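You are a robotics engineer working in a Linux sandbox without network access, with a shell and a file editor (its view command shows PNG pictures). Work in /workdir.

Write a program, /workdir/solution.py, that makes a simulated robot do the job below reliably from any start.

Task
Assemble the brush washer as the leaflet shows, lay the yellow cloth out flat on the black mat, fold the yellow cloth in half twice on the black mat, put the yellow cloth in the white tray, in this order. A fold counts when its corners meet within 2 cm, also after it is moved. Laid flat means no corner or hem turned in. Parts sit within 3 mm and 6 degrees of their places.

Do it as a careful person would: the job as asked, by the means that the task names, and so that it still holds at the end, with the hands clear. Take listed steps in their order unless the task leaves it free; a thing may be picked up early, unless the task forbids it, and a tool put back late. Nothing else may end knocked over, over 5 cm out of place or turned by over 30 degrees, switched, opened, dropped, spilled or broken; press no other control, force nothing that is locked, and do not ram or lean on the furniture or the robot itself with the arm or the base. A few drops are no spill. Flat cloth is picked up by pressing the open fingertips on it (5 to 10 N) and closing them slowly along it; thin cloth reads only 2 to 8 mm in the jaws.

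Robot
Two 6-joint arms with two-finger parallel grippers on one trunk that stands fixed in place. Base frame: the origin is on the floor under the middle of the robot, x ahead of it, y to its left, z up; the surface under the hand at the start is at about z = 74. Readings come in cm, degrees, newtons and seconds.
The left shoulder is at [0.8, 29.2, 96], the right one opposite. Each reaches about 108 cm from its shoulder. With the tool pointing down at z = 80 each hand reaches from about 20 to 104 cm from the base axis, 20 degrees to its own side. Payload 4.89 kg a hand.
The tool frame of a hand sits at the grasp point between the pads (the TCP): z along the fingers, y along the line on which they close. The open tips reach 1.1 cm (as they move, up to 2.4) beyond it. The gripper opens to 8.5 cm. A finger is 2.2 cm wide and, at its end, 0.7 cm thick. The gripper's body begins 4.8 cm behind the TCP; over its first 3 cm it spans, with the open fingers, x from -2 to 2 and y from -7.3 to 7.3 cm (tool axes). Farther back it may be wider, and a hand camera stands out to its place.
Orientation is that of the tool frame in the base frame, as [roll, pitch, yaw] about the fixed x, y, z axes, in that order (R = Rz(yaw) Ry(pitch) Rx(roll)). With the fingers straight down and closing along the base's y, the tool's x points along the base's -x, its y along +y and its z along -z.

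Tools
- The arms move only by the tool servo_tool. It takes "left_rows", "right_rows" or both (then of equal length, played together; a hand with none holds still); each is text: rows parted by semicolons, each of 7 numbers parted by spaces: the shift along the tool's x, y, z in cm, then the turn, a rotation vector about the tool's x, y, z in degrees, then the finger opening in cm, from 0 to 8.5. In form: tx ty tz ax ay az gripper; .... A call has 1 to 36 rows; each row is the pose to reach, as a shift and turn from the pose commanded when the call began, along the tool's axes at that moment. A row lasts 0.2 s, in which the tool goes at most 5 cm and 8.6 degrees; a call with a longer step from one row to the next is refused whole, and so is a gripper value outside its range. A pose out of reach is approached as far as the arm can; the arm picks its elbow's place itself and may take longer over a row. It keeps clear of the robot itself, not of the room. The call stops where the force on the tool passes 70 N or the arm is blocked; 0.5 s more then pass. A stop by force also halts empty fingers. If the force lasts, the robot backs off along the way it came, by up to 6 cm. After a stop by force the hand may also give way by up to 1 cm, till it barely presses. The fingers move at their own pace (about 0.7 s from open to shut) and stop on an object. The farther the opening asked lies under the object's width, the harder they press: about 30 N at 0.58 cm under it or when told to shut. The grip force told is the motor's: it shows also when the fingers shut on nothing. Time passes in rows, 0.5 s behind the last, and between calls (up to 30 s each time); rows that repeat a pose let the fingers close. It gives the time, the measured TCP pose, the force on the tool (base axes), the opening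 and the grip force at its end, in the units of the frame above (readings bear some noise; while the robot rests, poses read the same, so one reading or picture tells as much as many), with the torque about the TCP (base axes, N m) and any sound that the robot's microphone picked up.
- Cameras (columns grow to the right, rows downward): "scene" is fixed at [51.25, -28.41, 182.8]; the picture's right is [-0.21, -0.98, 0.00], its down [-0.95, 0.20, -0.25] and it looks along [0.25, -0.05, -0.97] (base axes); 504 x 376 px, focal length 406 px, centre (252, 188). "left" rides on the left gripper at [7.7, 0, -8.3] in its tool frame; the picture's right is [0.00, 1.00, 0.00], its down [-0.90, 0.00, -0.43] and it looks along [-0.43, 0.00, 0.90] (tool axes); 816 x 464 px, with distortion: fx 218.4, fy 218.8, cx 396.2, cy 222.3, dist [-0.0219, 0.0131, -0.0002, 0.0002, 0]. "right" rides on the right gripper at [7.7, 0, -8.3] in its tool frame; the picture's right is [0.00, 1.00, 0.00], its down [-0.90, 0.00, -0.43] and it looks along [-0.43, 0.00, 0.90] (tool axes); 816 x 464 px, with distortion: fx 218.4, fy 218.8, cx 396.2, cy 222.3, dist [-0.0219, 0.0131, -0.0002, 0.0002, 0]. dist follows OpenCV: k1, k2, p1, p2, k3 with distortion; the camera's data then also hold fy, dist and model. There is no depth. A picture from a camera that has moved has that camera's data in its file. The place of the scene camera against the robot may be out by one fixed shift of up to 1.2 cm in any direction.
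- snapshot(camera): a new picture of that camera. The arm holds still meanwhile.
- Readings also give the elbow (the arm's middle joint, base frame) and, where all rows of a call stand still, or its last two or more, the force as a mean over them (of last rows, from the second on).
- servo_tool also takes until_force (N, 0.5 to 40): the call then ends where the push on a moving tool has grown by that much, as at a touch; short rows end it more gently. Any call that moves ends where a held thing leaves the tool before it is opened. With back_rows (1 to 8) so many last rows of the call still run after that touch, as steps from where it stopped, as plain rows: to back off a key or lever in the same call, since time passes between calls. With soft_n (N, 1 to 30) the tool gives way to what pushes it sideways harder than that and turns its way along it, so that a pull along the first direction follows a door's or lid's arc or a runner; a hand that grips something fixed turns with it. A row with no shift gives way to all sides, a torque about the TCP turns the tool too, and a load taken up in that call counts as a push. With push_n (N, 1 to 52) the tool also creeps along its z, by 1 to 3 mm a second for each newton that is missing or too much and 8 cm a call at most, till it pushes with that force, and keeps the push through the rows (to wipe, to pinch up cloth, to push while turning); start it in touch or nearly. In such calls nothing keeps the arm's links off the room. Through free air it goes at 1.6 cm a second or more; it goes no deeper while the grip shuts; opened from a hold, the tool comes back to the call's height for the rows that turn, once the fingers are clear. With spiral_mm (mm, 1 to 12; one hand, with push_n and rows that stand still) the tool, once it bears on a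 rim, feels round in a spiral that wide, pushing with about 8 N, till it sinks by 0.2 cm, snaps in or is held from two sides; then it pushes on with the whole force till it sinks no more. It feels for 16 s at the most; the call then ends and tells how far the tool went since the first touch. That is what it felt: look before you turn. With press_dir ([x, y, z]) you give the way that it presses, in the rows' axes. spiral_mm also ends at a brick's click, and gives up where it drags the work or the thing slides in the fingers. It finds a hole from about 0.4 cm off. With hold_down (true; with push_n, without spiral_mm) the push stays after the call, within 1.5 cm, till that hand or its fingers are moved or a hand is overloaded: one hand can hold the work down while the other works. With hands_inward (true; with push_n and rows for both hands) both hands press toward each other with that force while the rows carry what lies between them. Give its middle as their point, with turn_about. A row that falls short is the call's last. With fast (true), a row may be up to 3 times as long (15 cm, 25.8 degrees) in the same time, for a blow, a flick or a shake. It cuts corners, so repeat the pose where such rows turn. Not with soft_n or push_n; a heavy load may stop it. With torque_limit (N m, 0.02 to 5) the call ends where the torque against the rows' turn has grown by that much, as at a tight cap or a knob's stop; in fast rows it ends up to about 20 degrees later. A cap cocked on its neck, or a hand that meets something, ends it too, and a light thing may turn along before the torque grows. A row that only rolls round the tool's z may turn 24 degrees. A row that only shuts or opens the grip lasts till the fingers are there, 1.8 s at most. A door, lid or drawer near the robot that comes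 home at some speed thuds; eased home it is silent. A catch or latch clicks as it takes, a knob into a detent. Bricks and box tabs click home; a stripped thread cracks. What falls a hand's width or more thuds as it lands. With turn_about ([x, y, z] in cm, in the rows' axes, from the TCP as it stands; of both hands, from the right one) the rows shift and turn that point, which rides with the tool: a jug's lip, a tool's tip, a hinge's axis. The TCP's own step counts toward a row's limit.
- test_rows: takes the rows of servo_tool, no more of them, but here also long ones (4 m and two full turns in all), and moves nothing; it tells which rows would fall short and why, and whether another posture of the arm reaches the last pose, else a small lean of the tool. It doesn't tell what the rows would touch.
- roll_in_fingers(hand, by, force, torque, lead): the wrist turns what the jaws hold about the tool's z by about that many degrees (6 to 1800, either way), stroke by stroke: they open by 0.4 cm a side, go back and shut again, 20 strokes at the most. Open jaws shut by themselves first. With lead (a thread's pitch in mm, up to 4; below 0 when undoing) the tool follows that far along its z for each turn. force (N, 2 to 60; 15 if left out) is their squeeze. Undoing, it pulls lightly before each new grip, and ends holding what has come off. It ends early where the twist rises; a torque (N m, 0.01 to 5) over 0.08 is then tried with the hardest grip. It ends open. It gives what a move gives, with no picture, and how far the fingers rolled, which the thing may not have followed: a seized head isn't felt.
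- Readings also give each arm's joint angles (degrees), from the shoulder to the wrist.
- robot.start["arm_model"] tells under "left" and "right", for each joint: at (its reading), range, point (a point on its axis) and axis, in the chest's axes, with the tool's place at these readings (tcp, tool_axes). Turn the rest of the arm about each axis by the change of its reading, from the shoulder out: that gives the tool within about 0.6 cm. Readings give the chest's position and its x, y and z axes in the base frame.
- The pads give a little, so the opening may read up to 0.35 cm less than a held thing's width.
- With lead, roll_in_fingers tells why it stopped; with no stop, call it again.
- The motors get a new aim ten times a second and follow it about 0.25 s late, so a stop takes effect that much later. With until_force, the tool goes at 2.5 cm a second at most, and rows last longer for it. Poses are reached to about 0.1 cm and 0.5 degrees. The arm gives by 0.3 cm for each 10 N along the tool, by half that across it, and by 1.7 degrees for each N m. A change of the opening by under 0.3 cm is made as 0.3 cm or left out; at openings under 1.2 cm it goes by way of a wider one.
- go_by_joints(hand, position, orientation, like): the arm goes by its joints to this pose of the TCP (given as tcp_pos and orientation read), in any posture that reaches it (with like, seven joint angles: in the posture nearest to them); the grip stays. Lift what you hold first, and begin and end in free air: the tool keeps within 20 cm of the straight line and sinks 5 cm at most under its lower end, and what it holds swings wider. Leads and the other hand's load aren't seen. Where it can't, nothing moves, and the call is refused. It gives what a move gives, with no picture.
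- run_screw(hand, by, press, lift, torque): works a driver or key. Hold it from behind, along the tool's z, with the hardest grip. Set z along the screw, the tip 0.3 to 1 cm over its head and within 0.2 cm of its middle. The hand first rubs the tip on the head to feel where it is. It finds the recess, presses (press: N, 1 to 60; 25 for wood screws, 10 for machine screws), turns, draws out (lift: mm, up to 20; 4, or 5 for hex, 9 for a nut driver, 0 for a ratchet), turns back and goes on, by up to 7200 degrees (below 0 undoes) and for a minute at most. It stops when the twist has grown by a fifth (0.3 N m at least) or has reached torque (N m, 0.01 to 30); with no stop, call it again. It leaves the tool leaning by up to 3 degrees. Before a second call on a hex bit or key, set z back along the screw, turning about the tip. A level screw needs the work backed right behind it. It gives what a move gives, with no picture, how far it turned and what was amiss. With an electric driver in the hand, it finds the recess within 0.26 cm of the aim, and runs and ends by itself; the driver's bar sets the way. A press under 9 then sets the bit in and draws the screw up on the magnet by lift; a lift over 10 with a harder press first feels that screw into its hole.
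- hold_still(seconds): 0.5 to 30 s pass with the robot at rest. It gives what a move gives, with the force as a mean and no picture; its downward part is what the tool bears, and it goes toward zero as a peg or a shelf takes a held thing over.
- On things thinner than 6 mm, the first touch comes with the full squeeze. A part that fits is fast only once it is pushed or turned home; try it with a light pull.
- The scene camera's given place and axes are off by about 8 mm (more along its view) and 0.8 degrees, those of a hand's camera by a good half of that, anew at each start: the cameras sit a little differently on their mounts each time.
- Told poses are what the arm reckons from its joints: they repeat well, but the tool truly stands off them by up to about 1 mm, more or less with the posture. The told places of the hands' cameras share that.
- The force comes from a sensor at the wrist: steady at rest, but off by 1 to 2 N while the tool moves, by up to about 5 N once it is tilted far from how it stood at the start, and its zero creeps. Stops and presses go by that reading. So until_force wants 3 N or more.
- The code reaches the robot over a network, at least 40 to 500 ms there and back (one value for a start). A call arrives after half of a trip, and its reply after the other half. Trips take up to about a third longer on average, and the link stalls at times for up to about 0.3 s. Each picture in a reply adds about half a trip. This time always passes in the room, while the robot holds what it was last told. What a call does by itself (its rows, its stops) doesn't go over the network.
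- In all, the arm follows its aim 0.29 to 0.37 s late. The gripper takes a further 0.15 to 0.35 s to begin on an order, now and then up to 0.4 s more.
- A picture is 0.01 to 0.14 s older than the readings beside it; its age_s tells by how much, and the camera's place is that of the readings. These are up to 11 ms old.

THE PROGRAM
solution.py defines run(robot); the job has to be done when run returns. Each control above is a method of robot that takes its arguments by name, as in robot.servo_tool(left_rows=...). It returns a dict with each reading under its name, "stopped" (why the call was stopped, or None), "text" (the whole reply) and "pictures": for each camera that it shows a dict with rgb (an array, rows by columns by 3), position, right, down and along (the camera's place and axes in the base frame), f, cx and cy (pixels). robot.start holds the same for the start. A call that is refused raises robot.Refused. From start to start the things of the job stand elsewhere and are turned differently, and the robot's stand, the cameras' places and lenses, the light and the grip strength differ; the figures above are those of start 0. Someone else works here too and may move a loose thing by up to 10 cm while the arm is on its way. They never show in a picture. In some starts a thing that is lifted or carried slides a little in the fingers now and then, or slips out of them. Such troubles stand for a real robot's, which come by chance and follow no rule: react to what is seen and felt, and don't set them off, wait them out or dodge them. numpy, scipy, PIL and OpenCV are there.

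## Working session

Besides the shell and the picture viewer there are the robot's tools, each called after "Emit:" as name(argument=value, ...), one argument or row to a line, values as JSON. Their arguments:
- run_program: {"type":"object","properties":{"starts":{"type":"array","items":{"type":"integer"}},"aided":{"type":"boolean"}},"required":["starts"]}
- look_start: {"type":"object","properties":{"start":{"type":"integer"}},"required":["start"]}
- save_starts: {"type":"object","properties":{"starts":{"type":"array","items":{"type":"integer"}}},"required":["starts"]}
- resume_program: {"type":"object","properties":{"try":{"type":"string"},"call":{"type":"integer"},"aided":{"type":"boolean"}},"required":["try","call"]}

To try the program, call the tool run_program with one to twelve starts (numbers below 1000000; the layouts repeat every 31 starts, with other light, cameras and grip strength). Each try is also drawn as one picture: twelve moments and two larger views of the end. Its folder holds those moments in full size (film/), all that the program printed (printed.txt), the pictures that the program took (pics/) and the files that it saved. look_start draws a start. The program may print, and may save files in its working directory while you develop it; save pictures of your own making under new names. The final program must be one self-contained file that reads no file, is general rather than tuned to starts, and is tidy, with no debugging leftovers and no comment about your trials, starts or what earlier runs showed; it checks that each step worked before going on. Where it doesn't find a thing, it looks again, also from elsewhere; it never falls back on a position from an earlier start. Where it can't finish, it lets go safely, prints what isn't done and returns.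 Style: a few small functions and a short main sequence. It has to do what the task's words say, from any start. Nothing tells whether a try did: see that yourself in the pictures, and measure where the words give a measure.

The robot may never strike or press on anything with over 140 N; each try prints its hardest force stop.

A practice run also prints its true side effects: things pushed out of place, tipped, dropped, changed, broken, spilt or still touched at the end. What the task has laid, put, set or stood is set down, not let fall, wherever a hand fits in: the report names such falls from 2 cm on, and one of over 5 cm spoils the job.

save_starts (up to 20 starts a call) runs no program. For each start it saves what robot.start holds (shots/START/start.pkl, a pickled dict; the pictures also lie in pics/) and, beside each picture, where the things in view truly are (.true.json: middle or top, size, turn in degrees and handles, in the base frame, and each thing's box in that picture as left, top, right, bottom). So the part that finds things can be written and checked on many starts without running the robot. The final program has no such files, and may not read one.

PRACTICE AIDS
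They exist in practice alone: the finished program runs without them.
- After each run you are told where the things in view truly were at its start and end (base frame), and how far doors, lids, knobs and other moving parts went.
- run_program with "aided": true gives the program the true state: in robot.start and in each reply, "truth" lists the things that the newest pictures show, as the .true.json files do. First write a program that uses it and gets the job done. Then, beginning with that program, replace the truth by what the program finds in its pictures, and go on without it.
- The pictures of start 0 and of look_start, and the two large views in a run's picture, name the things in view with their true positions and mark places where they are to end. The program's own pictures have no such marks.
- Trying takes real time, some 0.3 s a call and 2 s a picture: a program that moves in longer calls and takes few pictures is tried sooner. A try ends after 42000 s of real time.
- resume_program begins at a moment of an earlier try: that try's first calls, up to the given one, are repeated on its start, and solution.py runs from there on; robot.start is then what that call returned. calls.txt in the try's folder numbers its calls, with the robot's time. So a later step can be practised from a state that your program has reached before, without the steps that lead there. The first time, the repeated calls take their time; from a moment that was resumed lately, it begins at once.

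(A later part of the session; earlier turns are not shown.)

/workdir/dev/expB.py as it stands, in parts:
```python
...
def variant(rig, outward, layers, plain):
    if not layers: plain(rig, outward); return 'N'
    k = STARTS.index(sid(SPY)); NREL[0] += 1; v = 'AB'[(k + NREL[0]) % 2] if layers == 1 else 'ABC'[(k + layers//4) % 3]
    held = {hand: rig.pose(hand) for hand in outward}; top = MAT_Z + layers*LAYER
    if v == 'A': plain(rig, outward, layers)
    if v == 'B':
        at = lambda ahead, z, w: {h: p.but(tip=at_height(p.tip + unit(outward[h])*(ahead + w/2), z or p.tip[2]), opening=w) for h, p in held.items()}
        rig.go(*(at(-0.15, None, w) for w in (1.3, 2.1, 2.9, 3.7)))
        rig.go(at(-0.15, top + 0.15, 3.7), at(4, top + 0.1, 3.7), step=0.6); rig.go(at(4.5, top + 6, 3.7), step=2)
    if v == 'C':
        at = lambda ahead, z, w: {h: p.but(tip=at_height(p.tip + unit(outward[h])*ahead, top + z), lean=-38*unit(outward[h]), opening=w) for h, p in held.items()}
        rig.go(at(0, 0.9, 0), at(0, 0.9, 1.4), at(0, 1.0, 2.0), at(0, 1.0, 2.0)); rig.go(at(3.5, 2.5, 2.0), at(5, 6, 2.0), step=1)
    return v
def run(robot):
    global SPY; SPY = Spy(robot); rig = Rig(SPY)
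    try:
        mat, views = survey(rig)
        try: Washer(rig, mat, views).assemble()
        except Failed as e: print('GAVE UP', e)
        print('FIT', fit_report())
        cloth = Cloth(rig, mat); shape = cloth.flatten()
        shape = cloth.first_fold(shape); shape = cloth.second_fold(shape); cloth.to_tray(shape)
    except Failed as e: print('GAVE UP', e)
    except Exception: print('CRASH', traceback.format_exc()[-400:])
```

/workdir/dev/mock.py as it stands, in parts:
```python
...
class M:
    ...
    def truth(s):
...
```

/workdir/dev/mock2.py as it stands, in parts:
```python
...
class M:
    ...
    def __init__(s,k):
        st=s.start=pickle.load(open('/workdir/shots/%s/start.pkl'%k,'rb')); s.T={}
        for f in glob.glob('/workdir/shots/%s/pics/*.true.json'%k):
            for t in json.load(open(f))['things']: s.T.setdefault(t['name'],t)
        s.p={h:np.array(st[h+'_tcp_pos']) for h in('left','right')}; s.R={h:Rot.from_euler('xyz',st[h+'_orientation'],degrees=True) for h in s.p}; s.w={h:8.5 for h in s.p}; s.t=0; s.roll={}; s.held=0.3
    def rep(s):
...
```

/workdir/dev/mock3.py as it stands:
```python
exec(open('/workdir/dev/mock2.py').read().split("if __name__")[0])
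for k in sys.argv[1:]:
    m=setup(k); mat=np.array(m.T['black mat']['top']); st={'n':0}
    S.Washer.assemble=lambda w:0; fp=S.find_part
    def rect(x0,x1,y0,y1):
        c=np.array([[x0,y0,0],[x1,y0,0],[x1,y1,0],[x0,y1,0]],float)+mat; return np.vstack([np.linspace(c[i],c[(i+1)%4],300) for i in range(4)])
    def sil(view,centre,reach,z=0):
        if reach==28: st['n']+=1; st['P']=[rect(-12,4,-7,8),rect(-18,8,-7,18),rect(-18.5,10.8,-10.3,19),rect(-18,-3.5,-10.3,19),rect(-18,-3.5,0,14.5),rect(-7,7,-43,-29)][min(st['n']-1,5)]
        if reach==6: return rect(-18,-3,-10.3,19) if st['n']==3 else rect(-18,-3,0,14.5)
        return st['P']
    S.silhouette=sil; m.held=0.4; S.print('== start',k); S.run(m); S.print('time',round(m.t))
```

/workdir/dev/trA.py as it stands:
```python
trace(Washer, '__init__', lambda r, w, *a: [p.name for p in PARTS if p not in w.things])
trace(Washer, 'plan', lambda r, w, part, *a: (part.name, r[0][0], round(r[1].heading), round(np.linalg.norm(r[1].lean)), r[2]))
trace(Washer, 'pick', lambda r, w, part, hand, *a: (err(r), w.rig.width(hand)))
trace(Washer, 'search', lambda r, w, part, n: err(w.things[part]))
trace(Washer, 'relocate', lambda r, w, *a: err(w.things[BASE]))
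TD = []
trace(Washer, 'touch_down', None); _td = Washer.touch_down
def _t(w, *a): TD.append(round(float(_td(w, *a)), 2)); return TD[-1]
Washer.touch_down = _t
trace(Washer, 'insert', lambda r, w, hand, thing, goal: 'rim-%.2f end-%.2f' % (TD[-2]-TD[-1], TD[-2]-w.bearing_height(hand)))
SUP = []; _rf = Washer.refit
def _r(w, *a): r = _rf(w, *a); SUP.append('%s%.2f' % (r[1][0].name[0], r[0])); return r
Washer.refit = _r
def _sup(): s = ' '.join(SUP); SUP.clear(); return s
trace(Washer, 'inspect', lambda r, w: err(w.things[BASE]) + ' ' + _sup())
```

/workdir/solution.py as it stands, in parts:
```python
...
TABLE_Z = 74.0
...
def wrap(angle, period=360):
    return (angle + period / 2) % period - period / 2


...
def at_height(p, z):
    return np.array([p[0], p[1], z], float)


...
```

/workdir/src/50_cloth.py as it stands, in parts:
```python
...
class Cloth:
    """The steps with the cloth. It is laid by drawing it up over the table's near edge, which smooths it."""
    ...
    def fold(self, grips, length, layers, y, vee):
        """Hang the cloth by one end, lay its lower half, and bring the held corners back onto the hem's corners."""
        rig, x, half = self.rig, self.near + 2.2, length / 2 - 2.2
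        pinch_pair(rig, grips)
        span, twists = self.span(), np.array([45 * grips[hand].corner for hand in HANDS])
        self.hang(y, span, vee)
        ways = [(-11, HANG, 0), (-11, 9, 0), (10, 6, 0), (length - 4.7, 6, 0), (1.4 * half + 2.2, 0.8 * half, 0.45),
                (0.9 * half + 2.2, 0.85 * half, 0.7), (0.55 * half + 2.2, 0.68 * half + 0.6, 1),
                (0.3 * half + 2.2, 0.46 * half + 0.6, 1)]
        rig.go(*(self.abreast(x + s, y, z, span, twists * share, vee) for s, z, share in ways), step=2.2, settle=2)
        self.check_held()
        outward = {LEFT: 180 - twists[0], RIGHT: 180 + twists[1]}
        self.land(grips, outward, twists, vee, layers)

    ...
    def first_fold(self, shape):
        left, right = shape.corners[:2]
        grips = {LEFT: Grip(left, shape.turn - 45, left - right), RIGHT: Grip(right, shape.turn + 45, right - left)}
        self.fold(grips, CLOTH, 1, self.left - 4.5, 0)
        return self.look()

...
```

```bash
cd /workdir && sed -i 's/rig, x, half = self.rig, self.near + 2.2, length/rig, x, half = self.rig, self.near + 1.8, length/; s/self.fold(grips, CLOTH, 1, self.left - 4.5, 0)/self.fold(grips, CLOTH, 1, self.left - 4, 0)/' src/50_cloth.py && python3 - <<'E'
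p='/workdir/dev/expB.py'; s=open(p).read()
s=s.replace("def run(robot):","""_ft = Cloth.find_tray
def _find(c):
    try: _ft(c)
    except Failed: pass
    t = SPY.truth['white tray']; return at_height(t['centre'], TABLE_Z), wrap(t['yaw'], 90)
Cloth.find_tray = _find
def run(robot):""")
open(p,'w').write(s)
p='/workdir/dev/mock2.py'; s=open(p).read()
s=s.replace("        s.p={h:np","        s.T['white tray']['centre']=s.T['white tray'].get('top') or s.T['white tray']['centre']\n        s.p={h:np",1)
open(p,'w').write(s)
E
cat src/[0-5]*.py dev/spy.py dev/trA.py dev/trC.py dev/expB.py > solution.py && python3 dev/mock3.py 2 14 3 4 30 13; grep -E '==|!!|CRASH|Err|GAVE|time' /tmp/mock/log.txt | cut -c1-200 | tr '\n' ' '; wc -l src/*
```

```text
== start 2 KeyError: 'tilt' time 258 == start 14 !! left {'stretch'} [ 73.6 -21.7  77.6] t 186 !! left {'stretch'} [ 73.6 -21.7  78.2] t 189 KeyError: 'tilt' time 258 == start 3 KeyError: 'tilt' time 257 == start 4 KeyError: 'tilt' time 258 == start 30 !! right {'roll'} [ 58.4 -50.5  82.5] t 154 !! right {'roll'} [ 83.1 -35.7 101.7] t 156 !! left {'stretch'} [ 73.6 -21.7  77.6] t 185 !! left {'stretch'} [ 73.6 -21.7  78.2] t 187 KeyError: 'tilt' time 258 == start 13 KeyError: 'tilt' time 259    44 src/00_head.py
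  136 src/10_view.py
  158 src/15_rig.py
  138 src/20_parts_vision.py
  261 src/30_assembly.py
   39 src/40_cloth_vision.py
  261 src/50_cloth.py
 1037 total
```

```bash
cd /workdir && sed -i 's/lean=-38\*unit/lean=-32*unit/' dev/expB.py && cat src/[0-5]*.py dev/spy.py dev/trA.py dev/trC.py dev/expB.py > solution.py && python3 dev/mock3.py 30; grep -E '==|!!|CRASH|GAVE|time' /tmp/mock/log.txt | cut -c1-200 | tr '\n' ' '
```

```text
== start 30 !! left {'stretch'} [ 73.6 -21.7  77.6] t 185 !! left {'stretch'} [ 73.6 -21.7  78.2] t 187 time 258 
```

Emit:
run_program(
  starts=[2,3,4,6,10,13,14,20,21,24,25,30],
  aided=true,
)

```text
start 2: the program ran to its end; ended at 649 s after 264 calls; force stops 0; side effects: none; picture: runs/011_start2/film.png
truly, at the start (base frame, cm): brush washer base middle [77.4, -1.0, 75.1], turned 80.0 degrees; rinsing tank middle [97.3, 5.1, 76.2], turned -111.0 degrees; scrubbing plate middle [90.2, -3.6, 76.9], turned -139.0 degrees; notched brush rest middle [63.1, 2.0, 76.0], turned 159.0 degrees; yellow cloth middle [76.8, -36.0, 76.1], its own corners [[78.8, -34.5, 74.3], [85.7, -38.9, 74.3], [68.5, -42.4, 74.3], [68.2, -25.2, 74.4]], 28% lying open; black mat top [78.8, -32.7, 74.2], turned -90.0 degrees; white tray top [81.1, -69.1, 74.4], turned -96.0 degrees
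truly, at the end (base frame, cm): brush washer base middle [74.2, 4.2, 75.1], turned 91.0 degrees; rinsing tank middle [74.2, 2.2, 77.2], turned -89.0 degrees; scrubbing plate middle [74.2, 2.3, 78.3], turned -89.0 degrees; notched brush rest middle [74.1, 7.5, 77.2], turned 91.0 degrees; yellow cloth middle [70.3, -35.9, 75.8], its own corners [[69.6, -40.1, 74.3], [63.1, -25.6, 74.9], [75.0, -39.4, 75.7], [82.5, -36.9, 74.3]], 27% lying open; black mat top [78.8, -32.7, 74.2], turned -90.0 degrees; brush washer leaflet middle [113.3, -17.4, 87.3], turned -87.0 degrees; white tray middle [81.1, -69.1, 75.0], turned -96.0 degrees
truly, parts that move: top black chest of drawers black drawer slides from 0 (shut) to 343 (open) mm: 0 at the start, 0 to 0 on the way, 0 at the end

start 3: the program ran to its end; ended at 336 s after 141 calls; force stops 0; side effects: none; picture: runs/011_start3/film.png
truly, at the start (base frame, cm): brush washer base middle [79.3, -4.2, 75.1], turned 172.0 degrees; rinsing tank middle [77.7, 6.8, 76.2], turned 46.0 degrees; scrubbing plate middle [96.3, -2.1, 76.9], turned -111.0 degrees; notched brush rest middle [63.7, -6.1, 76.0], turned 18.0 degrees; yellow cloth middle [75.8, -39.8, 75.8], its own corners [[77.2, -36.4, 74.3], [82.3, -41.8, 74.3], [69.0, -48.9, 74.3], [64.2, -30.6, 74.3]], 29% lying open; black mat top [78.8, -32.7, 74.2], turned -90.0 degrees; white tray top [77.0, -70.5, 74.4], turned -90.0 degrees
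truly, at the end (base frame, cm): brush washer base middle [64.8, 4.0, 75.1], turned -180.0 degrees; rinsing tank middle [66.8, 4.0, 77.2], turned 90.0 degrees; scrubbing plate middle [66.9, 4.1, 78.3], turned -180.0 degrees; notched brush rest middle [61.5, 4.1, 77.2], turned 0.0 degrees; yellow cloth middle [71.5, -31.9, 75.3], its own corners [[77.3, -35.2, 74.3], [83.5, -37.2, 75.9], [63.5, -43.1, 74.3], [63.6, -17.2, 74.4]], 44% lying open; black mat top [78.8, -32.7, 74.2], turned -90.0 degrees; white tray top [77.0, -70.5, 74.4], turned -90.0 degrees; white tray middle [77.0, -70.5, 75.0], turned -90.0 degrees

start 4: the program ran to its end; ended at 469 s after 170 calls; force stops 0; side effects: none; picture: runs/011_start4/film.png
truly, at the start (base frame, cm): brush washer base middle [95.9, -5.4, 75.1], turned 36.0 degrees; rinsing tank middle [74.0, -1.4, 76.2], turned 67.0 degrees; scrubbing plate middle [89.9, 7.4, 76.9], turned -108.0 degrees; notched brush rest middle [61.6, 4.5, 76.0], turned 134.0 degrees; yellow cloth middle [77.4, -35.5, 75.9], its own corners [[77.7, -32.4, 74.3], [82.9, -37.8, 74.3], [68.5, -41.6, 74.3], [68.2, -24.4, 74.4]], 31% lying open; black mat top [78.8, -32.7, 74.2], turned -90.0 degrees; white tray top [81.1, -68.4, 74.4], turned -83.0 degrees; sepia wash bottle cap middle [76.2, 82.3, 82.2], turned -89.0 degrees; grey paint bottle cap middle [74.1, 85.5, 84.5], turned -84.0 degrees; sepia wash bottle middle [76.2, 82.3, 79.4], turned -89.0 degrees; thin dark resin sliver middle [65.3, 86.7, 76.1], turned -60.0 degrees; grey paint bottle middle [74.1, 85.5, 80.5], turned -84.0 degrees; green paintbrush middle [58.5, 89.8, 76.3], turned -62.0 degrees; black paint bottle cap middle [71.5, 91.9, 82.3],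 turned 94.0 degrees; black paint bottle middle [71.5, 91.9, 79.4], turned 94.0 degrees; yellow flat paintbrush middle [76.7, 87.1, 76.5], turned 156.0 degrees
truly, at the end (base frame, cm): brush washer base middle [74.1, 8.4, 75.1], turned 0.0 degrees; rinsing tank middle [72.1, 8.5, 77.2], turned 90.0 degrees; scrubbing plate middle [72.2, 8.5, 78.3], turned -180.0 degrees; notched brush rest middle [77.4, 8.4, 77.2], turned -180.0 degrees; yellow cloth middle [71.9, -27.4, 75.4], its own corners [[77.2, -30.9, 74.3], [84.6, -29.9, 76.3], [65.2, -40.0, 74.3], [62.2, -13.4, 74.8]], 44% lying open; black mat top [78.8, -32.7, 74.2], turned -90.0 degrees; white tray top [81.1, -68.4, 74.4], turned -83.0 degrees; white tray middle [81.1, -68.4, 75.0], turned -83.0 degrees
truly, parts that move: top black chest of drawers black drawer slides from 0 (shut) to 343 (open) mm: 0 at the start, 0 to 0 on the way, 0 at the end

start 6: the program ran to its end; ended at 472 s after 197 calls; force stops 0; side effects: none; picture: runs/011_start6/film.png
truly, at the start (base frame, cm): brush washer base middle [78.7, 4.7, 75.1], turned 57.0 degrees; rinsing tank middle [72.9, -10.4, 76.3], turned -130.0 degrees; scrubbing plate middle [65.7, 0.1, 76.9], turned -42.0 degrees; notched brush rest middle [94.6, -1.1, 76.0], turned 25.0 degrees; yellow cloth middle [75.8, -28.9, 76.0], its own corners [[78.2, -25.5, 74.3], [81.0, -32.3, 74.3], [66.4, -36.9, 74.3], [67.7, -15.9, 74.5]], 36% lying open; black mat top [78.8, -32.7, 74.2], turned -90.0 degrees; white tray top [78.5, -69.9, 74.4], turned -84.0 degrees; white tray middle [78.5, -69.9, 75.0], turned -84.0 degrees
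truly, at the end (base frame, cm): brush washer base middle [78.6, 5.0, 75.1], turned 58.0 degrees; rinsing tank middle [77.5, 3.2, 77.2], turned -122.0 degrees; scrubbing plate middle [77.6, 3.1, 78.3], turned -121.0 degrees; notched brush rest middle [80.3, 7.8, 77.2], turned 58.0 degrees; yellow cloth middle [76.8, -69.6, 75.3], its own corners [[78.0, -59.5, 74.6], [71.5, -79.3, 74.8], [68.2, -73.1, 74.9], [67.8, -72.7, 76.4]], 29% lying open; black mat top [78.8, -32.7, 74.2], turned -90.0 degrees; white tray top [78.5, -69.9, 74.4], turned -84.0 degrees; white tray middle [78.5, -69.9, 75.0], turned -84.0 degrees

start 10: the program ran to its end; ended at 432 s after 177 calls; force stops 0; side effects: none; picture: runs/011_start10/film.png
truly, at the start (base frame, cm): brush washer base middle [65.8, -6.0, 75.1], turned 90.0 degrees; rinsing tank middle [83.0, -2.3, 76.2], turned -106.0 degrees; scrubbing plate middle [95.2, 4.9, 76.9], turned -68.0 degrees; notched brush rest middle [75.8, 8.2, 76.0], turned 83.0 degrees; yellow cloth middle [77.4, -27.8, 76.1], its own corners [[77.7, -25.7, 74.3], [85.7, -29.8, 74.3], [71.3, -37.2, 74.3], [67.0, -18.4, 74.3]], 31% lying open; black mat top [78.8, -32.7, 74.2], turned -90.0 degrees; white tray top [82.2, -67.7, 74.4], turned -87.0 degrees; white tray middle [82.2, -67.7, 75.0], turned -87.0 degrees
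truly, at the end (base frame, cm): brush washer base middle [65.1, 4.2, 75.1], turned 90.0 degrees; rinsing tank middle [65.2, 2.3, 77.2], turned -90.0 degrees; scrubbing plate middle [65.2, 2.2, 78.3], turned -90.0 degrees; notched brush rest middle [65.2, 7.5, 77.2], turned 90.0 degrees; yellow cloth middle [80.1, -69.0, 75.1], its own corners [[77.6, -78.1, 74.8], [75.3, -78.2, 75.5], [74.9, -76.9, 75.6], [76.2, -68.2, 74.8]], 28% lying open; black mat top [78.8, -32.7, 74.2], turned -90.0 degrees; white tray top [82.2, -67.7, 74.4], turned -87.0 degrees; white tray middle [82.2, -67.7, 75.0], turned -87.0 degrees

start 13: the program ran to its end; ended at 493 s after 213 calls; force stops 0; side effects: none; picture: runs/011_start13/film.png
truly, at the start (base frame, cm): brush washer base middle [71.6, 2.9, 75.1], turned 167.0 degrees; rinsing tank middle [95.8, 2.1, 76.2], turned -77.0 degrees; scrubbing plate middle [79.7, -6.2, 76.9], turned -69.0 degrees; notched brush rest middle [83.2, 1.7, 76.0], turned -48.0 degrees; yellow cloth middle [77.7, -30.5, 75.8], its own corners [[77.1, -28.9, 74.3], [84.1, -30.0, 74.3], [72.6, -41.5, 74.3], [65.3, -22.8, 74.3]], 33% lying open; black mat top [78.8, -32.7, 74.2], turned -90.0 degrees; white tray top [73.1, -67.8, 74.4], turned -82.0 degrees; white tray middle [73.1, -67.8, 75.0], turned -82.0 degrees
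truly, at the end (base frame, cm): brush washer base middle [70.8, 4.5, 75.1], turned -180.0 degrees; rinsing tank middle [72.9, 4.5, 77.2], turned -90.0 degrees; scrubbing plate middle [72.9, 4.6, 78.3], turned 0.0 degrees; notched brush rest middle [67.5, 4.4, 77.2], turned 0.0 degrees; yellow cloth middle [72.7, -69.2, 75.1], its own corners [[69.6, -77.3, 75.8], [68.6, -77.7, 76.1], [70.3, -78.3, 74.5], [65.8, -72.9, 76.3]], 28% lying open; black mat top [78.8, -32.7, 74.2], turned -90.0 degrees; white tray top [73.1, -67.8, 74.4], turned -82.0 degrees; white tray middle [73.1, -67.8, 75.0], turned -82.0 degrees

start 14: the program ran to its end; ended at 564 s after 261 calls; force stops 0; side effects: none; picture: runs/011_start14/film.png
truly, at the start (base frame, cm): brush washer base middle [65.7, -6.8, 75.1], turned 150.0 degrees; rinsing tank middle [89.3, -8.2, 76.2], turned -153.0 degrees; scrubbing plate middle [80.8, -13.7, 76.9], turned 180.0 degrees; notched brush rest middle [91.4, 0.2, 76.0], turned 134.0 degrees; yellow cloth middle [81.9, -36.6, 75.6], its own corners [[83.5, -34.8, 74.3], [87.0, -41.1, 74.3], [71.2, -40.3, 74.3], [75.9, -23.7, 74.4]], 29% lying open; black mat top [78.8, -37.7, 74.2], turned -90.0 degrees; white tray top [72.1, -73.2, 74.4], turned -90.0 degrees
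truly, at the end (base frame, cm): brush washer base middle [70.7, -0.7, 75.1], turned 135.0 degrees; rinsing tank middle [72.1, -2.1, 77.2], turned -135.0 degrees; notched brush rest middle [68.4, 1.7, 77.2], turned 135.0 degrees; yellow cloth middle [74.9, -35.2, 74.8], its own corners [[88.1, -19.3, 74.3], [59.6, -24.0, 74.8], [71.3, -41.1, 76.1], [75.6, -42.9, 74.3]], 73% lying open; black mat top [78.8, -37.7, 74.2], turned -90.0 degrees; white tray top [72.1, -73.2, 74.4], turned -90.0 degrees
truly, parts that move: top black chest of drawers black drawer slides from 0 (shut) to 343 (open) mm: 0 at the start, 0 to 0 on the way, 0 at the end

start 20: the program ran to its end; ended at 632 s after 302 calls; force stops 0; side effects: none; picture: runs/011_start20/film.png
truly, at the start (base frame, cm): brush washer base middle [66.7, -9.2, 75.2], turned -75.0 degrees; rinsing tank middle [65.3, 4.6, 76.2], turned -132.0 degrees; scrubbing plate middle [94.7, -1.1, 76.9], turned 76.0 degrees; notched brush rest middle [85.7, 4.9, 76.0], turned 149.0 degrees; yellow cloth middle [82.8, -37.5, 76.3], its own corners [[82.5, -33.9, 74.3], [89.5, -36.7, 74.3], [77.6, -48.2, 74.3], [70.1, -30.7, 74.5]], 31% lying open; black mat top [78.8, -32.7, 74.2], turned -90.0 degrees; white tray top [80.7, -66.8, 74.4], turned -92.0 degrees
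truly, at the end (base frame, cm): brush washer base middle [76.8, 8.4, 75.1], turned -90.0 degrees; rinsing tank middle [76.8, 10.4, 77.2], turned -90.0 degrees; scrubbing plate middle [76.8, 10.5, 78.3], turned 90.0 degrees; notched brush rest middle [76.8, 5.1, 77.2], turned 90.0 degrees; yellow cloth middle [76.4, -23.4, 74.4], its own corners [[63.2, -7.7, 74.1], [61.9, -36.3, 75.0], [89.9, -38.8, 75.2], [90.1, -11.7, 75.9]], 97% lying open; black mat top [78.8, -32.7, 74.2], turned -90.0 degrees; white tray top [80.7, -66.8, 74.4], turned -92.0 degrees; brush washer leaflet middle [111.7, -20.2, 87.3], turned -91.0 degrees
truly, parts that move: top black chest of drawers black drawer slides from 0 (shut) to 343 (open) mm: 0 at the start, 0 to 0 on the way, 0 at the end

start 21: the program ran to its end; ended at 477 s after 201 calls; force stops 0; side effects: wiping cloth is still touched; picture: runs/011_start21/film.png
truly, at the start (base frame, cm): brush washer base middle [81.4, -2.9, 75.1], turned -48.0 degrees; rinsing tank middle [76.4, 10.6, 76.2], turned -136.0 degrees; scrubbing plate middle [96.4, 3.6, 76.9], turned 142.0 degrees; notched brush rest middle [67.8, 6.1, 76.0], turned 63.0 degrees; yellow cloth middle [80.6, -29.9, 75.9], its own corners [[80.0, -26.3, 74.3], [86.4, -29.6, 74.3], [75.0, -39.9, 74.3], [67.1, -23.5, 74.3]], 33% lying open; black mat top [78.8, -32.7, 74.2], turned -90.0 degrees; white tray top [79.6, -68.9, 74.4], turned -76.0 degrees; white tray middle [79.6, -68.9, 75.0], turned -76.0 degrees
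truly, at the end (base frame, cm): brush washer base middle [80.0, -0.1, 75.1], turned -135.0 degrees; rinsing tank middle [81.4, 1.3, 77.2], turned -135.0 degrees; scrubbing plate middle [81.5, 1.2, 78.3], turned -135.0 degrees; notched brush rest middle [77.7, -2.5, 77.2], turned 45.0 degrees; yellow cloth middle [75.0, -29.9, 74.4], its own corners [[59.9, -17.9, 74.3], [63.1, -42.2, 76.9], [90.0, -43.1, 75.5], [87.5, -15.6, 75.4]], 95% lying open; black mat top [78.8, -32.7, 74.2], turned -90.0 degrees; white tray top [79.6, -68.9, 74.4], turned -76.0 degrees; white tray middle [79.6, -68.9, 75.0], turned -76.0 degrees
truly, parts that move: top black chest of drawers black drawer slides from 0 (shut) to 343 (open) mm: 0 at the start, 0 to 0 on the way, 0 at the end

start 24: the program ran to its end; ended at 447 s after 213 calls; force stops 0; side effects: none; picture: runs/011_start24/film.png
truly, at the start (base frame, cm): brush washer base middle [62.8, -8.1, 75.1], turned -179.0 degrees; rinsing tank middle [79.1, -2.5, 76.2], turned -82.0 degrees; scrubbing plate middle [69.9, 11.1, 76.9], turned 108.0 degrees; notched brush rest middle [69.4, 0.4, 76.0], turned 97.0 degrees; yellow cloth middle [79.3, -35.6, 76.0], its own corners [[78.9, -32.8, 74.6], [84.4, -36.6, 74.3], [73.1, -44.7, 74.3], [66.3, -28.5, 74.4]], 33% lying open; black mat top [78.8, -32.7, 74.2], turned -90.0 degrees; white tray top [81.8, -70.2, 74.4], turned -83.0 degrees; white tray middle [81.8, -70.2, 75.0], turned -83.0 degrees
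truly, at the end (base frame, cm): brush washer base middle [82.9, 8.5, 75.1], turned -180.0 degrees; rinsing tank middle [84.9, 8.6, 77.2], turned -90.0 degrees; scrubbing plate middle [85.0, 8.6, 78.3], turned 179.0 degrees; notched brush rest middle [79.6, 8.6, 77.2], turned -180.0 degrees; yellow cloth middle [79.8, -71.6, 74.9], its own corners [[75.1, -79.7, 75.8], [75.1, -78.6, 76.9], [75.0, -80.2, 74.5], [74.1, -78.6, 75.9]], 26% lying open; black mat top [78.8, -32.7, 74.2], turned -90.0 degrees; white tray top [81.8, -70.2, 74.4], turned -83.0 degrees; white tray middle [81.8, -70.2, 75.0], turned -83.0 degrees
truly, parts that move: top black chest of drawers black drawer slides from 0 (shut) to 343 (open) mm: 0 at the start, 0 to 0 on the way, 0 at the end

start 25: the program ran to its end; ended at 594 s after 304 calls; force stops 0; side effects: none; picture: runs/011_start25/film.png
truly, at the start (base frame, cm): brush washer base middle [92.8, 1.1, 75.1], turned -14.0 degrees; rinsing tank middle [79.9, -7.9, 76.2], turned -124.0 degrees; scrubbing plate middle [76.5, 3.7, 76.9], turned 176.0 degrees; notched brush rest middle [63.2, 10.2, 76.0], turned -126.0 degrees; yellow cloth middle [80.5, -28.7, 76.0], its own corners [[79.8, -28.2, 74.3], [86.4, -30.3, 74.3], [75.7, -38.8, 74.3], [67.7, -22.2, 74.4]], 31% lying open; black mat top [78.8, -32.7, 74.2], turned -90.0 degrees; white tray top [79.3, -70.5, 74.4], turned -93.0 degrees
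truly, at the end (base frame, cm): brush washer base middle [64.8, 0.4, 75.1], turned 0.0 degrees; rinsing tank middle [62.8, 0.5, 77.2], turned -90.0 degrees; scrubbing plate middle [62.9, 0.5, 78.3], turned -180.0 degrees; notched brush rest middle [68.1, 0.4, 77.2], turned -180.0 degrees; yellow cloth middle [87.6, -39.0, 74.7], its own corners [[91.9, -20.2, 74.9], [70.9, -36.6, 75.2], [92.3, -44.0, 76.2], [81.8, -42.2, 74.3]], 57% lying open; black mat top [78.8, -32.7, 74.2], turned -90.0 degrees; white tray top [79.3, -70.5, 74.4], turned -93.0 degrees; brush washer leaflet middle [112.6, -8.6, 87.3], turned -89.0 degrees; white tray middle [79.3, -70.5, 75.0], turned -93.0 degrees

start 30: the program ran to its end; ended at 508 s after 231 calls; force stops 0; side effects: none; picture: runs/011_start30/film.png
truly, at the start (base frame, cm): brush washer base middle [78.3, -6.8, 75.1], turned -92.0 degrees; rinsing tank middle [98.0, 2.1, 76.2], turned 46.0 degrees; scrubbing plate middle [76.1, 4.2, 76.9], turned -57.0 degrees; notched brush rest middle [90.2, -10.4, 76.0], turned 21.0 degrees; yellow cloth middle [82.6, -39.1, 76.1], its own corners [[84.7, -37.3, 74.3], [88.0, -43.2, 74.3], [73.0, -41.4, 74.3], [73.9, -27.8, 74.4]], 26% lying open; black mat top [78.8, -37.7, 74.2], turned -90.0 degrees; white tray top [77.1, -74.4, 74.4], turned -104.0 degrees
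truly, at the end (base frame, cm): brush washer base middle [65.2, -0.8, 75.1], turned -91.0 degrees; rinsing tank middle [65.2, 1.2, 77.2], turned 89.0 degrees; scrubbing plate middle [65.3, 1.2, 78.3], turned -90.0 degrees; notched brush rest middle [65.2, -4.1, 77.2], turned 90.0 degrees; yellow cloth middle [75.4, -31.6, 74.6], its own corners [[59.6, -19.8, 74.6], [63.1, -34.1, 74.3], [88.8, -37.8, 74.3], [87.7, -19.5, 76.3]], 71% lying open; black mat top [78.8, -37.7, 74.2], turned -90.0 degrees; white tray top [77.1, -74.4, 74.4], turned -104.0 degrees; brush washer leaflet middle [114.8, -13.3, 87.3], turned -90.0 degrees; white tray middle [77.1, -74.4, 75.0], turned -104.0 degrees
truly, parts that move: top black chest of drawers black drawer slides from 0 (shut) to 343 (open) mm: 0 at the start, 0 to 0 on the way, 0 at the end
```

```bash
cd /workdir; ls; ls dev; wc -l src/*
```

```text
dev
pics
runs
shots
solution.py
src
start0
summ.py
summ2.py
viz
brief.py
cam.py
crop.py
data6.py
dims.py
env.py
exp1.py
exp2.py
exp3.py
exp4.py
expA.py
expB.py
heaps.py
ids.py
kin.py
ld.py
lg.sh
looks.py
mock.py
mock2.py
mock3.py
mont.py
motion0.py
pics.py
sheet.py
spy.py
t_cal.py
t_parts.py
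tab.py
trA.py
trC.py
   44 src/00_head.py
  136 src/10_view.py
  158 src/15_rig.py
  138 src/20_parts_vision.py
  261 src/30_assembly.py
   39 src/40_cloth_vision.py
  261 src/50_cloth.py
 1037 total
```

```bash
cd /workdir; cat src/00_head.py src/10_view.py src/15_rig.py
```

```text
"""Assemble the brush washer, lay the cloth flat, fold it twice and put it in the tray.

Lengths are in cm and angles in degrees, in the base frame; a heading is an angle about z.
"""
import itertools

import cv2
import numpy as np
from scipy.optimize import least_squares
from scipy.spatial.transform import Rotation as Rot

LEFT, RIGHT = HANDS = ('left', 'right')
UP = np.array([0.0, 0.0, 1.0])
TABLE_Z = 74.0
MAT_Z = TABLE_Z + 0.2
MAT_SIZE = np.array([40.0, 42.0])


class Failed(Exception):
    """A step did not work out."""


def unit(heading):
    return np.array([np.cos(np.radians(heading)), np.sin(np.radians(heading)), 0.0])


def heading_of(v):
    return np.degrees(np.arctan2(v[1], v[0]))


def wrap(angle, period=360):
    return (angle + period / 2) % period - period / 2


def spin(heading):
    return Rot.from_euler('z', heading, degrees=True)


def at_height(p, z):
    return np.array([p[0], p[1], z], float)


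def apart(a, b):
    return np.hypot(a[0] - b[0], a[1] - b[1])


# ---------------------------------------------------------------- pictures

class View:
    """A hand camera's picture. `mount` holds the camera's shift and turn on its hand, and the arm's shift."""
    CLEAR_ROWS = 258

    def __init__(self, picture, mount):
        self.rgb = np.asarray(picture['rgb'], np.float32)
        self.told = np.array(picture['position'], float)
        self.told_axes = np.array([picture[k] for k in ('right', 'down', 'along')], float).T
        self.focal = np.array([picture['f'], picture['fy']])
        self.centre = np.array([picture['cx'], picture['cy']])
        self.dist = np.array(picture['dist'], float)
        self.mount = mount

    @property
    def eye(self):
        return self.told + self.told_axes @ self.mount[:3] + self.mount[6:]

    @property
    def axes(self):
        return self.told_axes @ Rot.from_rotvec(self.mount[3:6], degrees=True).as_matrix()

    def pixels(self, points):
        q = (np.asarray(points, float) - self.eye) @ self.axes
        x, y = np.moveaxis(np.clip(q[..., :2] / np.maximum(q[..., 2:], 1e-3), -3, 3), -1, 0)
        k1, k2, p1, p2, k3 = self.dist
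        r2 = x * x + y * y
        k = 1 + r2 * (k1 + r2 * (k2 + r2 * k3))
        bent = [x * k + 2 * p1 * x * y + p2 * (r2 + 2 * x * x), y * k + p1 * (r2 + 2 * y * y) + 2 * p2 * x * y]
        return np.stack(bent, -1) * self.focal + self.centre

    def clear(self, uv, margin=2):
        """Which pixels lie in the picture and clear of the open gripper."""
        u, v = uv[..., 0], uv[..., 1]
        return (u > margin) & (u < self.rgb.shape[1] - 1 - margin) & (v > margin) & (v < self.CLEAR_ROWS - margin)

    def colours(self, uv):
        return cv2.remap(self.rgb, uv.astype(np.float32), None, cv2.INTER_LINEAR)

    def normals(self, points, along):
        """Pixels of points on edges, and the edges' unit normals in the picture."""
        uv = self.pixels(points)
        t = self.pixels(points + 0.05 * along) - uv
        return uv, t[:, ::-1] * [1, -1] / (np.linalg.norm(t, axis=1, keepdims=True) + 1e-9)

    def profiles(self, uv, normals, reach):
        offsets = np.arange(-reach, reach + 0.1, 0.5)
        return offsets, self.colours(uv[:, None] + offsets[:, None] * normals[:, None])


class Plan:
    """A square-celled map of a level plane; rows run along x and columns along y."""

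    def __init__(self, low, high, z, cell):
        self.low, self.cell = np.array(low[:2], float), cell
        x, y = np.meshgrid(np.arange(low[0], high[0], cell), np.arange(low[1], high[1], cell), indexing='ij')
        self.points = np.stack([x, y, np.full_like(x, z)], -1)

    def draw(self, view):
        uv = view.pixels(self.points)
        return view.colours(uv), view.clear(uv)


def peaks(strength, offsets):
    """Offset of each row's highest value, to a fraction of a step."""
    k = np.clip(strength.argmax(1), 1, strength.shape[1] - 2)
    a, b, c = (strength[np.arange(len(k)), k + i] for i in (-1, 0, 1))
    return offsets[k] + np.clip((a - c) / (2 * (a - 2 * b + c) - 1e-9), -1, 1) * (offsets[1] - offsets[0])


def mat_rim(mat, eye=None):
    """Points round the mat (x, y, heading), with the rim's direction and the outward direction at each."""
    points, along, outward = [], [], []
    for k in range(4):
        out, side = unit(mat[2] + 90 * k), unit(mat[2] + 90 * k + 90)
        middle = at_height(mat, MAT_Z) + out * MAT_SIZE[k % 2] / 2
        if eye is not None and (eye - middle) @ out > 0:
            middle[2] = TABLE_Z
        s = np.linspace(-0.48, 0.48, 40) * MAT_SIZE[1 - k % 2]
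        points.append(middle + s[:, None] * side)
        along += [side] * len(s)
        outward += [out] * len(s)
    return np.vstack(points), np.array(along), np.array(outward)


def find_mat(view):
    """The mat's rough place: the rectangle that is darkest inside its rim and brightest outside."""
    plan = Plan((40, -85), (125, 20), MAT_Z, 0.5)
    rgb, seen = plan.draw(view)
    light = np.log(rgb.min(2) + 10)
    light = np.where(seen, light - np.median(light[seen]), 0).astype(np.float32)
    best = (0.3, None)
    for turn in range(-44, 46, 2):
        points, _, outward = mat_rim((0, 0, turn))
        kernel = np.zeros((129, 129), np.float32)
        for side in (-1, 1):
            np.add.at(kernel, tuple(np.rint((points + 0.8 * side * outward)[:, :2] / plan.cell + 64).astype(int).T), side)
        score = cv2.filter2D(light, -1, kernel / len(points), borderType=cv2.BORDER_CONSTANT)
        if score.max() > best[0]:
            best = (score.max(), np.append(plan.points.reshape(-1, 3)[score.argmax(), :2], turn))
    return best[1]


def rim_pixels(view, mat, reach):
    """Where the mat's rim shows: which rim points, their pixels and the rim's normals there."""
    points, along, outward = mat_rim(mat, view.eye)
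    uv, normals = view.normals(points, along)
    normals *= np.sign(((view.pixels(points + 0.05 * outward) - uv) * normals).sum(1))[:, None]
    offsets, rgb = view.profiles(uv, normals, reach + 2)
    light = rgb.mean(2)
    shift = peaks(light[:, 4:] - light[:, :-4], offsets[2:-2])
    uv = uv + shift[:, None] * normals
    inside, outside = (view.colours((uv + side * 3 * normals)[None])[0] for side in (-1, 1))
    good = view.clear(uv, 5) & (abs(shift) < reach - 0.5) & (outside.min(1) > 1.4 * inside.max(1) + 10)
    return good, uv[good], normals[good]


def calibrate(views, mounts, mat):
    """Fit both cameras' mounts and the mat's place to the mat's rim in all views; returns the mat."""
    def misfit(x, found):
        mounts[LEFT][:], mounts[RIGHT][:] = x[3:12], x[12:]
        errors = [((view.pixels(mat_rim(x[:3], view.eye)[0][good]) - uv) * normals).sum(1)
                  for view, (good, uv, normals) in zip(views, found)]
        return np.concatenate(errors + [x[3:] * np.tile([1, 1, 1, 1.5, 1.5, 1.5, 3, 3, 4], 2)])

    x = np.concatenate([mat, mounts[LEFT], mounts[RIGHT]])
    for reach in (12, 5, 3):
        found = [rim_pixels(view, x[:3], reach) for view in views]
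        x = least_squares(misfit, x, args=(found,), loss='cauchy', f_scale=reach / 6).x
        errors = misfit(x, found)
    if len(errors) < 40 * len(views) or np.median(abs(errors)) > 0.6:
        raise Failed('the cameras could not be set against the mat')
    return x[:3]


# ---------------------------------------------------------------- moving the hands

SHOULDER = {LEFT: np.array([6.0, 42.0, 96.0]), RIGHT: np.array([6.0, -42.0, 96.0])}
FINGER = 2.37
FULL_STRETCH, FULL_ROLL = 80.0, 170.0
FREE_Z = TABLE_Z + 12


def tilt(lean):
    return Rot.from_rotvec([lean[1], -lean[0], 0], degrees=True)


class Pose:
    """A hand's pose: where its shut fingertips are, the heading of its camera's side, and its opening.

    `lean` is a level vector, in degrees, toward which the fingers are tipped from straight down.
    """

    def __init__(self, tip, heading, lean=(0, 0, 0), opening=0.0):
        self.tip, self.heading, self.lean, self.opening = np.array(tip, float), heading, np.array(lean, float), opening
        self.rotation = tilt(self.lean) * Rot.from_euler('xz', [180, heading], degrees=True)
        x, _, z = self.rotation.as_matrix().T
        self.tcp = self.tip - FINGER * z + 1.1 * abs(x[2]) * UP

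    @staticmethod
    def of(tcp, rotation, opening):
        x, _, z = rotation.as_matrix().T
        lean = np.degrees(np.arccos(np.clip(-z[2], -1, 1))) * unit(heading_of(z))
        return Pose(tcp + FINGER * z - 1.1 * abs(x[2]) * UP, heading_of(tilt(lean).inv().apply(x)), lean, opening)

    def but(self, **changes):
        return Pose(**{**{k: getattr(self, k) for k in ('tip', 'heading', 'lean', 'opening')}, **changes})

    def moved(self, shift):
        return self.but(tip=self.tip + shift)

    def toward(self, goal, share):
        mixed = (getattr(self, k) * (1 - share) + getattr(goal, k) * share for k in ('tip', 'heading', 'lean'))
        return Pose(*mixed, goal.opening)


def arm_at(hand, pose):
    """How far the arm is stretched, how far its wrist is rolled, and the camera's heading with no roll."""
    x, _, z = pose.rotation.as_matrix().T
    wrist = pose.tcp - 24.2 * z - SHOULDER[hand]
    swing = heading_of(wrist) + np.degrees(np.arcsin(13.4 / np.hypot(*wrist[:2]))) * (1 if hand == LEFT else -1)
    link = np.cross(z, unit(swing + 90))
    link /= np.linalg.norm(link)
    forearm = wrist - 10 * link
    return np.hypot(forearm @ unit(swing), forearm[2]), heading_of([-x @ link, np.cross(link, x) @ z]), swing + 180


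def reaches(hand, pose):
    stretch, roll, _ = arm_at(hand, pose)
    return stretch < FULL_STRETCH and abs(roll) < FULL_ROLL


def suited(hand, pose):
    """The pose leaned outward as far as the reach asks, with its heading counted as the wrist rolls."""
    for extra in range(50):
        leaned = pose.but(lean=pose.lean + extra * unit(heading_of(pose.tip - SHOULDER[hand])))
        stretch, roll, home = arm_at(hand, leaned)
        if stretch < FULL_STRETCH + 0.6:
            return leaned.but(heading=home + roll + wrap(pose.heading - home - roll))
    raise Failed(f'the {hand} hand cannot reach {pose.tip.round()}')


def other(hand):
    return LEFT if hand == RIGHT else RIGHT


class Rig:
    """The robot, with its latest readings and what is known about its cameras."""

    def __init__(self, robot):
        self.robot, self.readings = robot, robot.start
        self.mounts = {hand: np.zeros(9) for hand in HANDS}
        self.opening = {hand: float(np.clip(self.width(hand), 0, 8.5)) for hand in HANDS}

    def width(self, hand):
        return self.readings[hand + '_grip_width']

    def pose(self, hand):
        rotation = Rot.from_euler('xyz', self.readings[hand + '_orientation'], degrees=True)
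        return Pose.of(self.readings[hand + '_tcp_pos'] + self.mounts[hand][6:], rotation, self.opening[hand])

    def look(self, hand):
        return View(self.robot.snapshot(camera=hand)['pictures'][hand], self.mounts[hand])

    def play(self, rows, **options):
        """One call through a list of poses for each hand; returns why it was stopped, if it was."""
        for hand, poses in rows.items():
            now = self.pose(hand)
            back = now.rotation.inv()
            numbers = [(*back.apply(p.tcp - now.tcp), *(back * p.rotation).as_rotvec(degrees=True), p.opening)
                       for p in poses]
            options[hand + '_rows'] = ';'.join(' '.join(f'{n:.3f}' for n in row) for row in numbers)
        try:
            self.readings = self.robot.servo_tool(**options)
        except self.robot.Refused as refusal:
            raise Failed(f'a move was refused: {refusal}')
        self.opening.update({hand: poses[-1].opening for hand, poses in rows.items()})
        return self.readings['stopped']

    def go(self, *ways, step=4.5, settle=0, **options):
        """Go through the ways, each a pose for every hand that moves; returns whether an awaited touch came."""
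        last = {hand: suited(hand, self.pose(hand)) for hand in ways[0]}
        rows = []
        for way in ways:
            goal = {hand: suited(hand, way[hand]) for hand in last}
            turn = max(abs(goal[h].heading - last[h].heading) + np.linalg.norm(goal[h].lean - last[h].lean) for h in last)
            shift = max(np.linalg.norm(goal[h].tip - last[h].tip) for h in last)
            count = int(max(turn / 8, shift / step)) + 1
            rows += [{h: last[h].toward(goal[h], (k + 1) / count) for h in last} for k in range(count)]
            last = goal
        rows += [last] * settle
        for part in (rows[k:k + 36] for k in range(0, len(rows), 36)):
            stopped = self.play({hand: [row[hand] for row in part] for hand in last}, **options)
            if stopped and 'as much as was asked' in stopped:
                return True
            if stopped or max(np.linalg.norm(self.pose(h).tip - part[-1][h].tip) for h in last) > 1.5:
                raise Failed(stopped or 'a hand fell short of its pose')
        return False

    def travel(self, goals):
        """Rise, cross over above everything on the table, and come to rest at the goals."""
        now = {hand: self.pose(hand) for hand in goals}
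        high = [{h: pose.but(tip=at_height(pose.tip, max(pose.tip[2], FREE_Z))) for h, pose in way.items()}
                for way in (now, goals)]
        self.go(*high, goals, settle=2)

    def look_from(self, hand, tip, heading, lean=(0, 0, 0)):
        self.travel({hand: Pose(tip, heading, lean, 8.5), other(hand): PARKED[other(hand)]})
        return self.look(hand)

    def set_opening(self, hand, opening):
        self.play({hand: [self.pose(hand).but(opening=opening)] * 2})


PARKED = {LEFT: Pose((52, 38, 98), 160, opening=8.5), RIGHT: Pose((60, -55, 98), 190, opening=8.5)}


def survey(rig):
    """Find the mat and set both cameras against it; returns the mat and the views of the parts beside it."""
    for place in ((79, -33, 100), (72, -20, 108), (72, -48, 108)):
        views = [rig.look_from(RIGHT, place, 180)]
        mat = find_mat(views[0])
        if mat is not None:
            break
    else:
        raise Failed('the black mat was not found')
    stops = [(RIGHT, -6, -6, 18, 100), (RIGHT, -4, 8, 23, 310), (RIGHT, -8, 26, 13, 190), (RIGHT, -8, 30, 15, 270),
             (RIGHT, 7, 30, 17, 250), (LEFT, 6, 34, 16, 90), (LEFT, -9, 34, 15, 90), (LEFT, -10, 28, 21, 20),
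             (LEFT, -10, 20, 13, 110), (LEFT, -8, 26, 24, 190)]
    views += [rig.look_from(hand, (mat[0] + x, mat[1] + y, TABLE_Z + z), heading) for hand, x, y, z, heading in stops]
    return calibrate(views, rig.mounts, mat), views[4:8]
```

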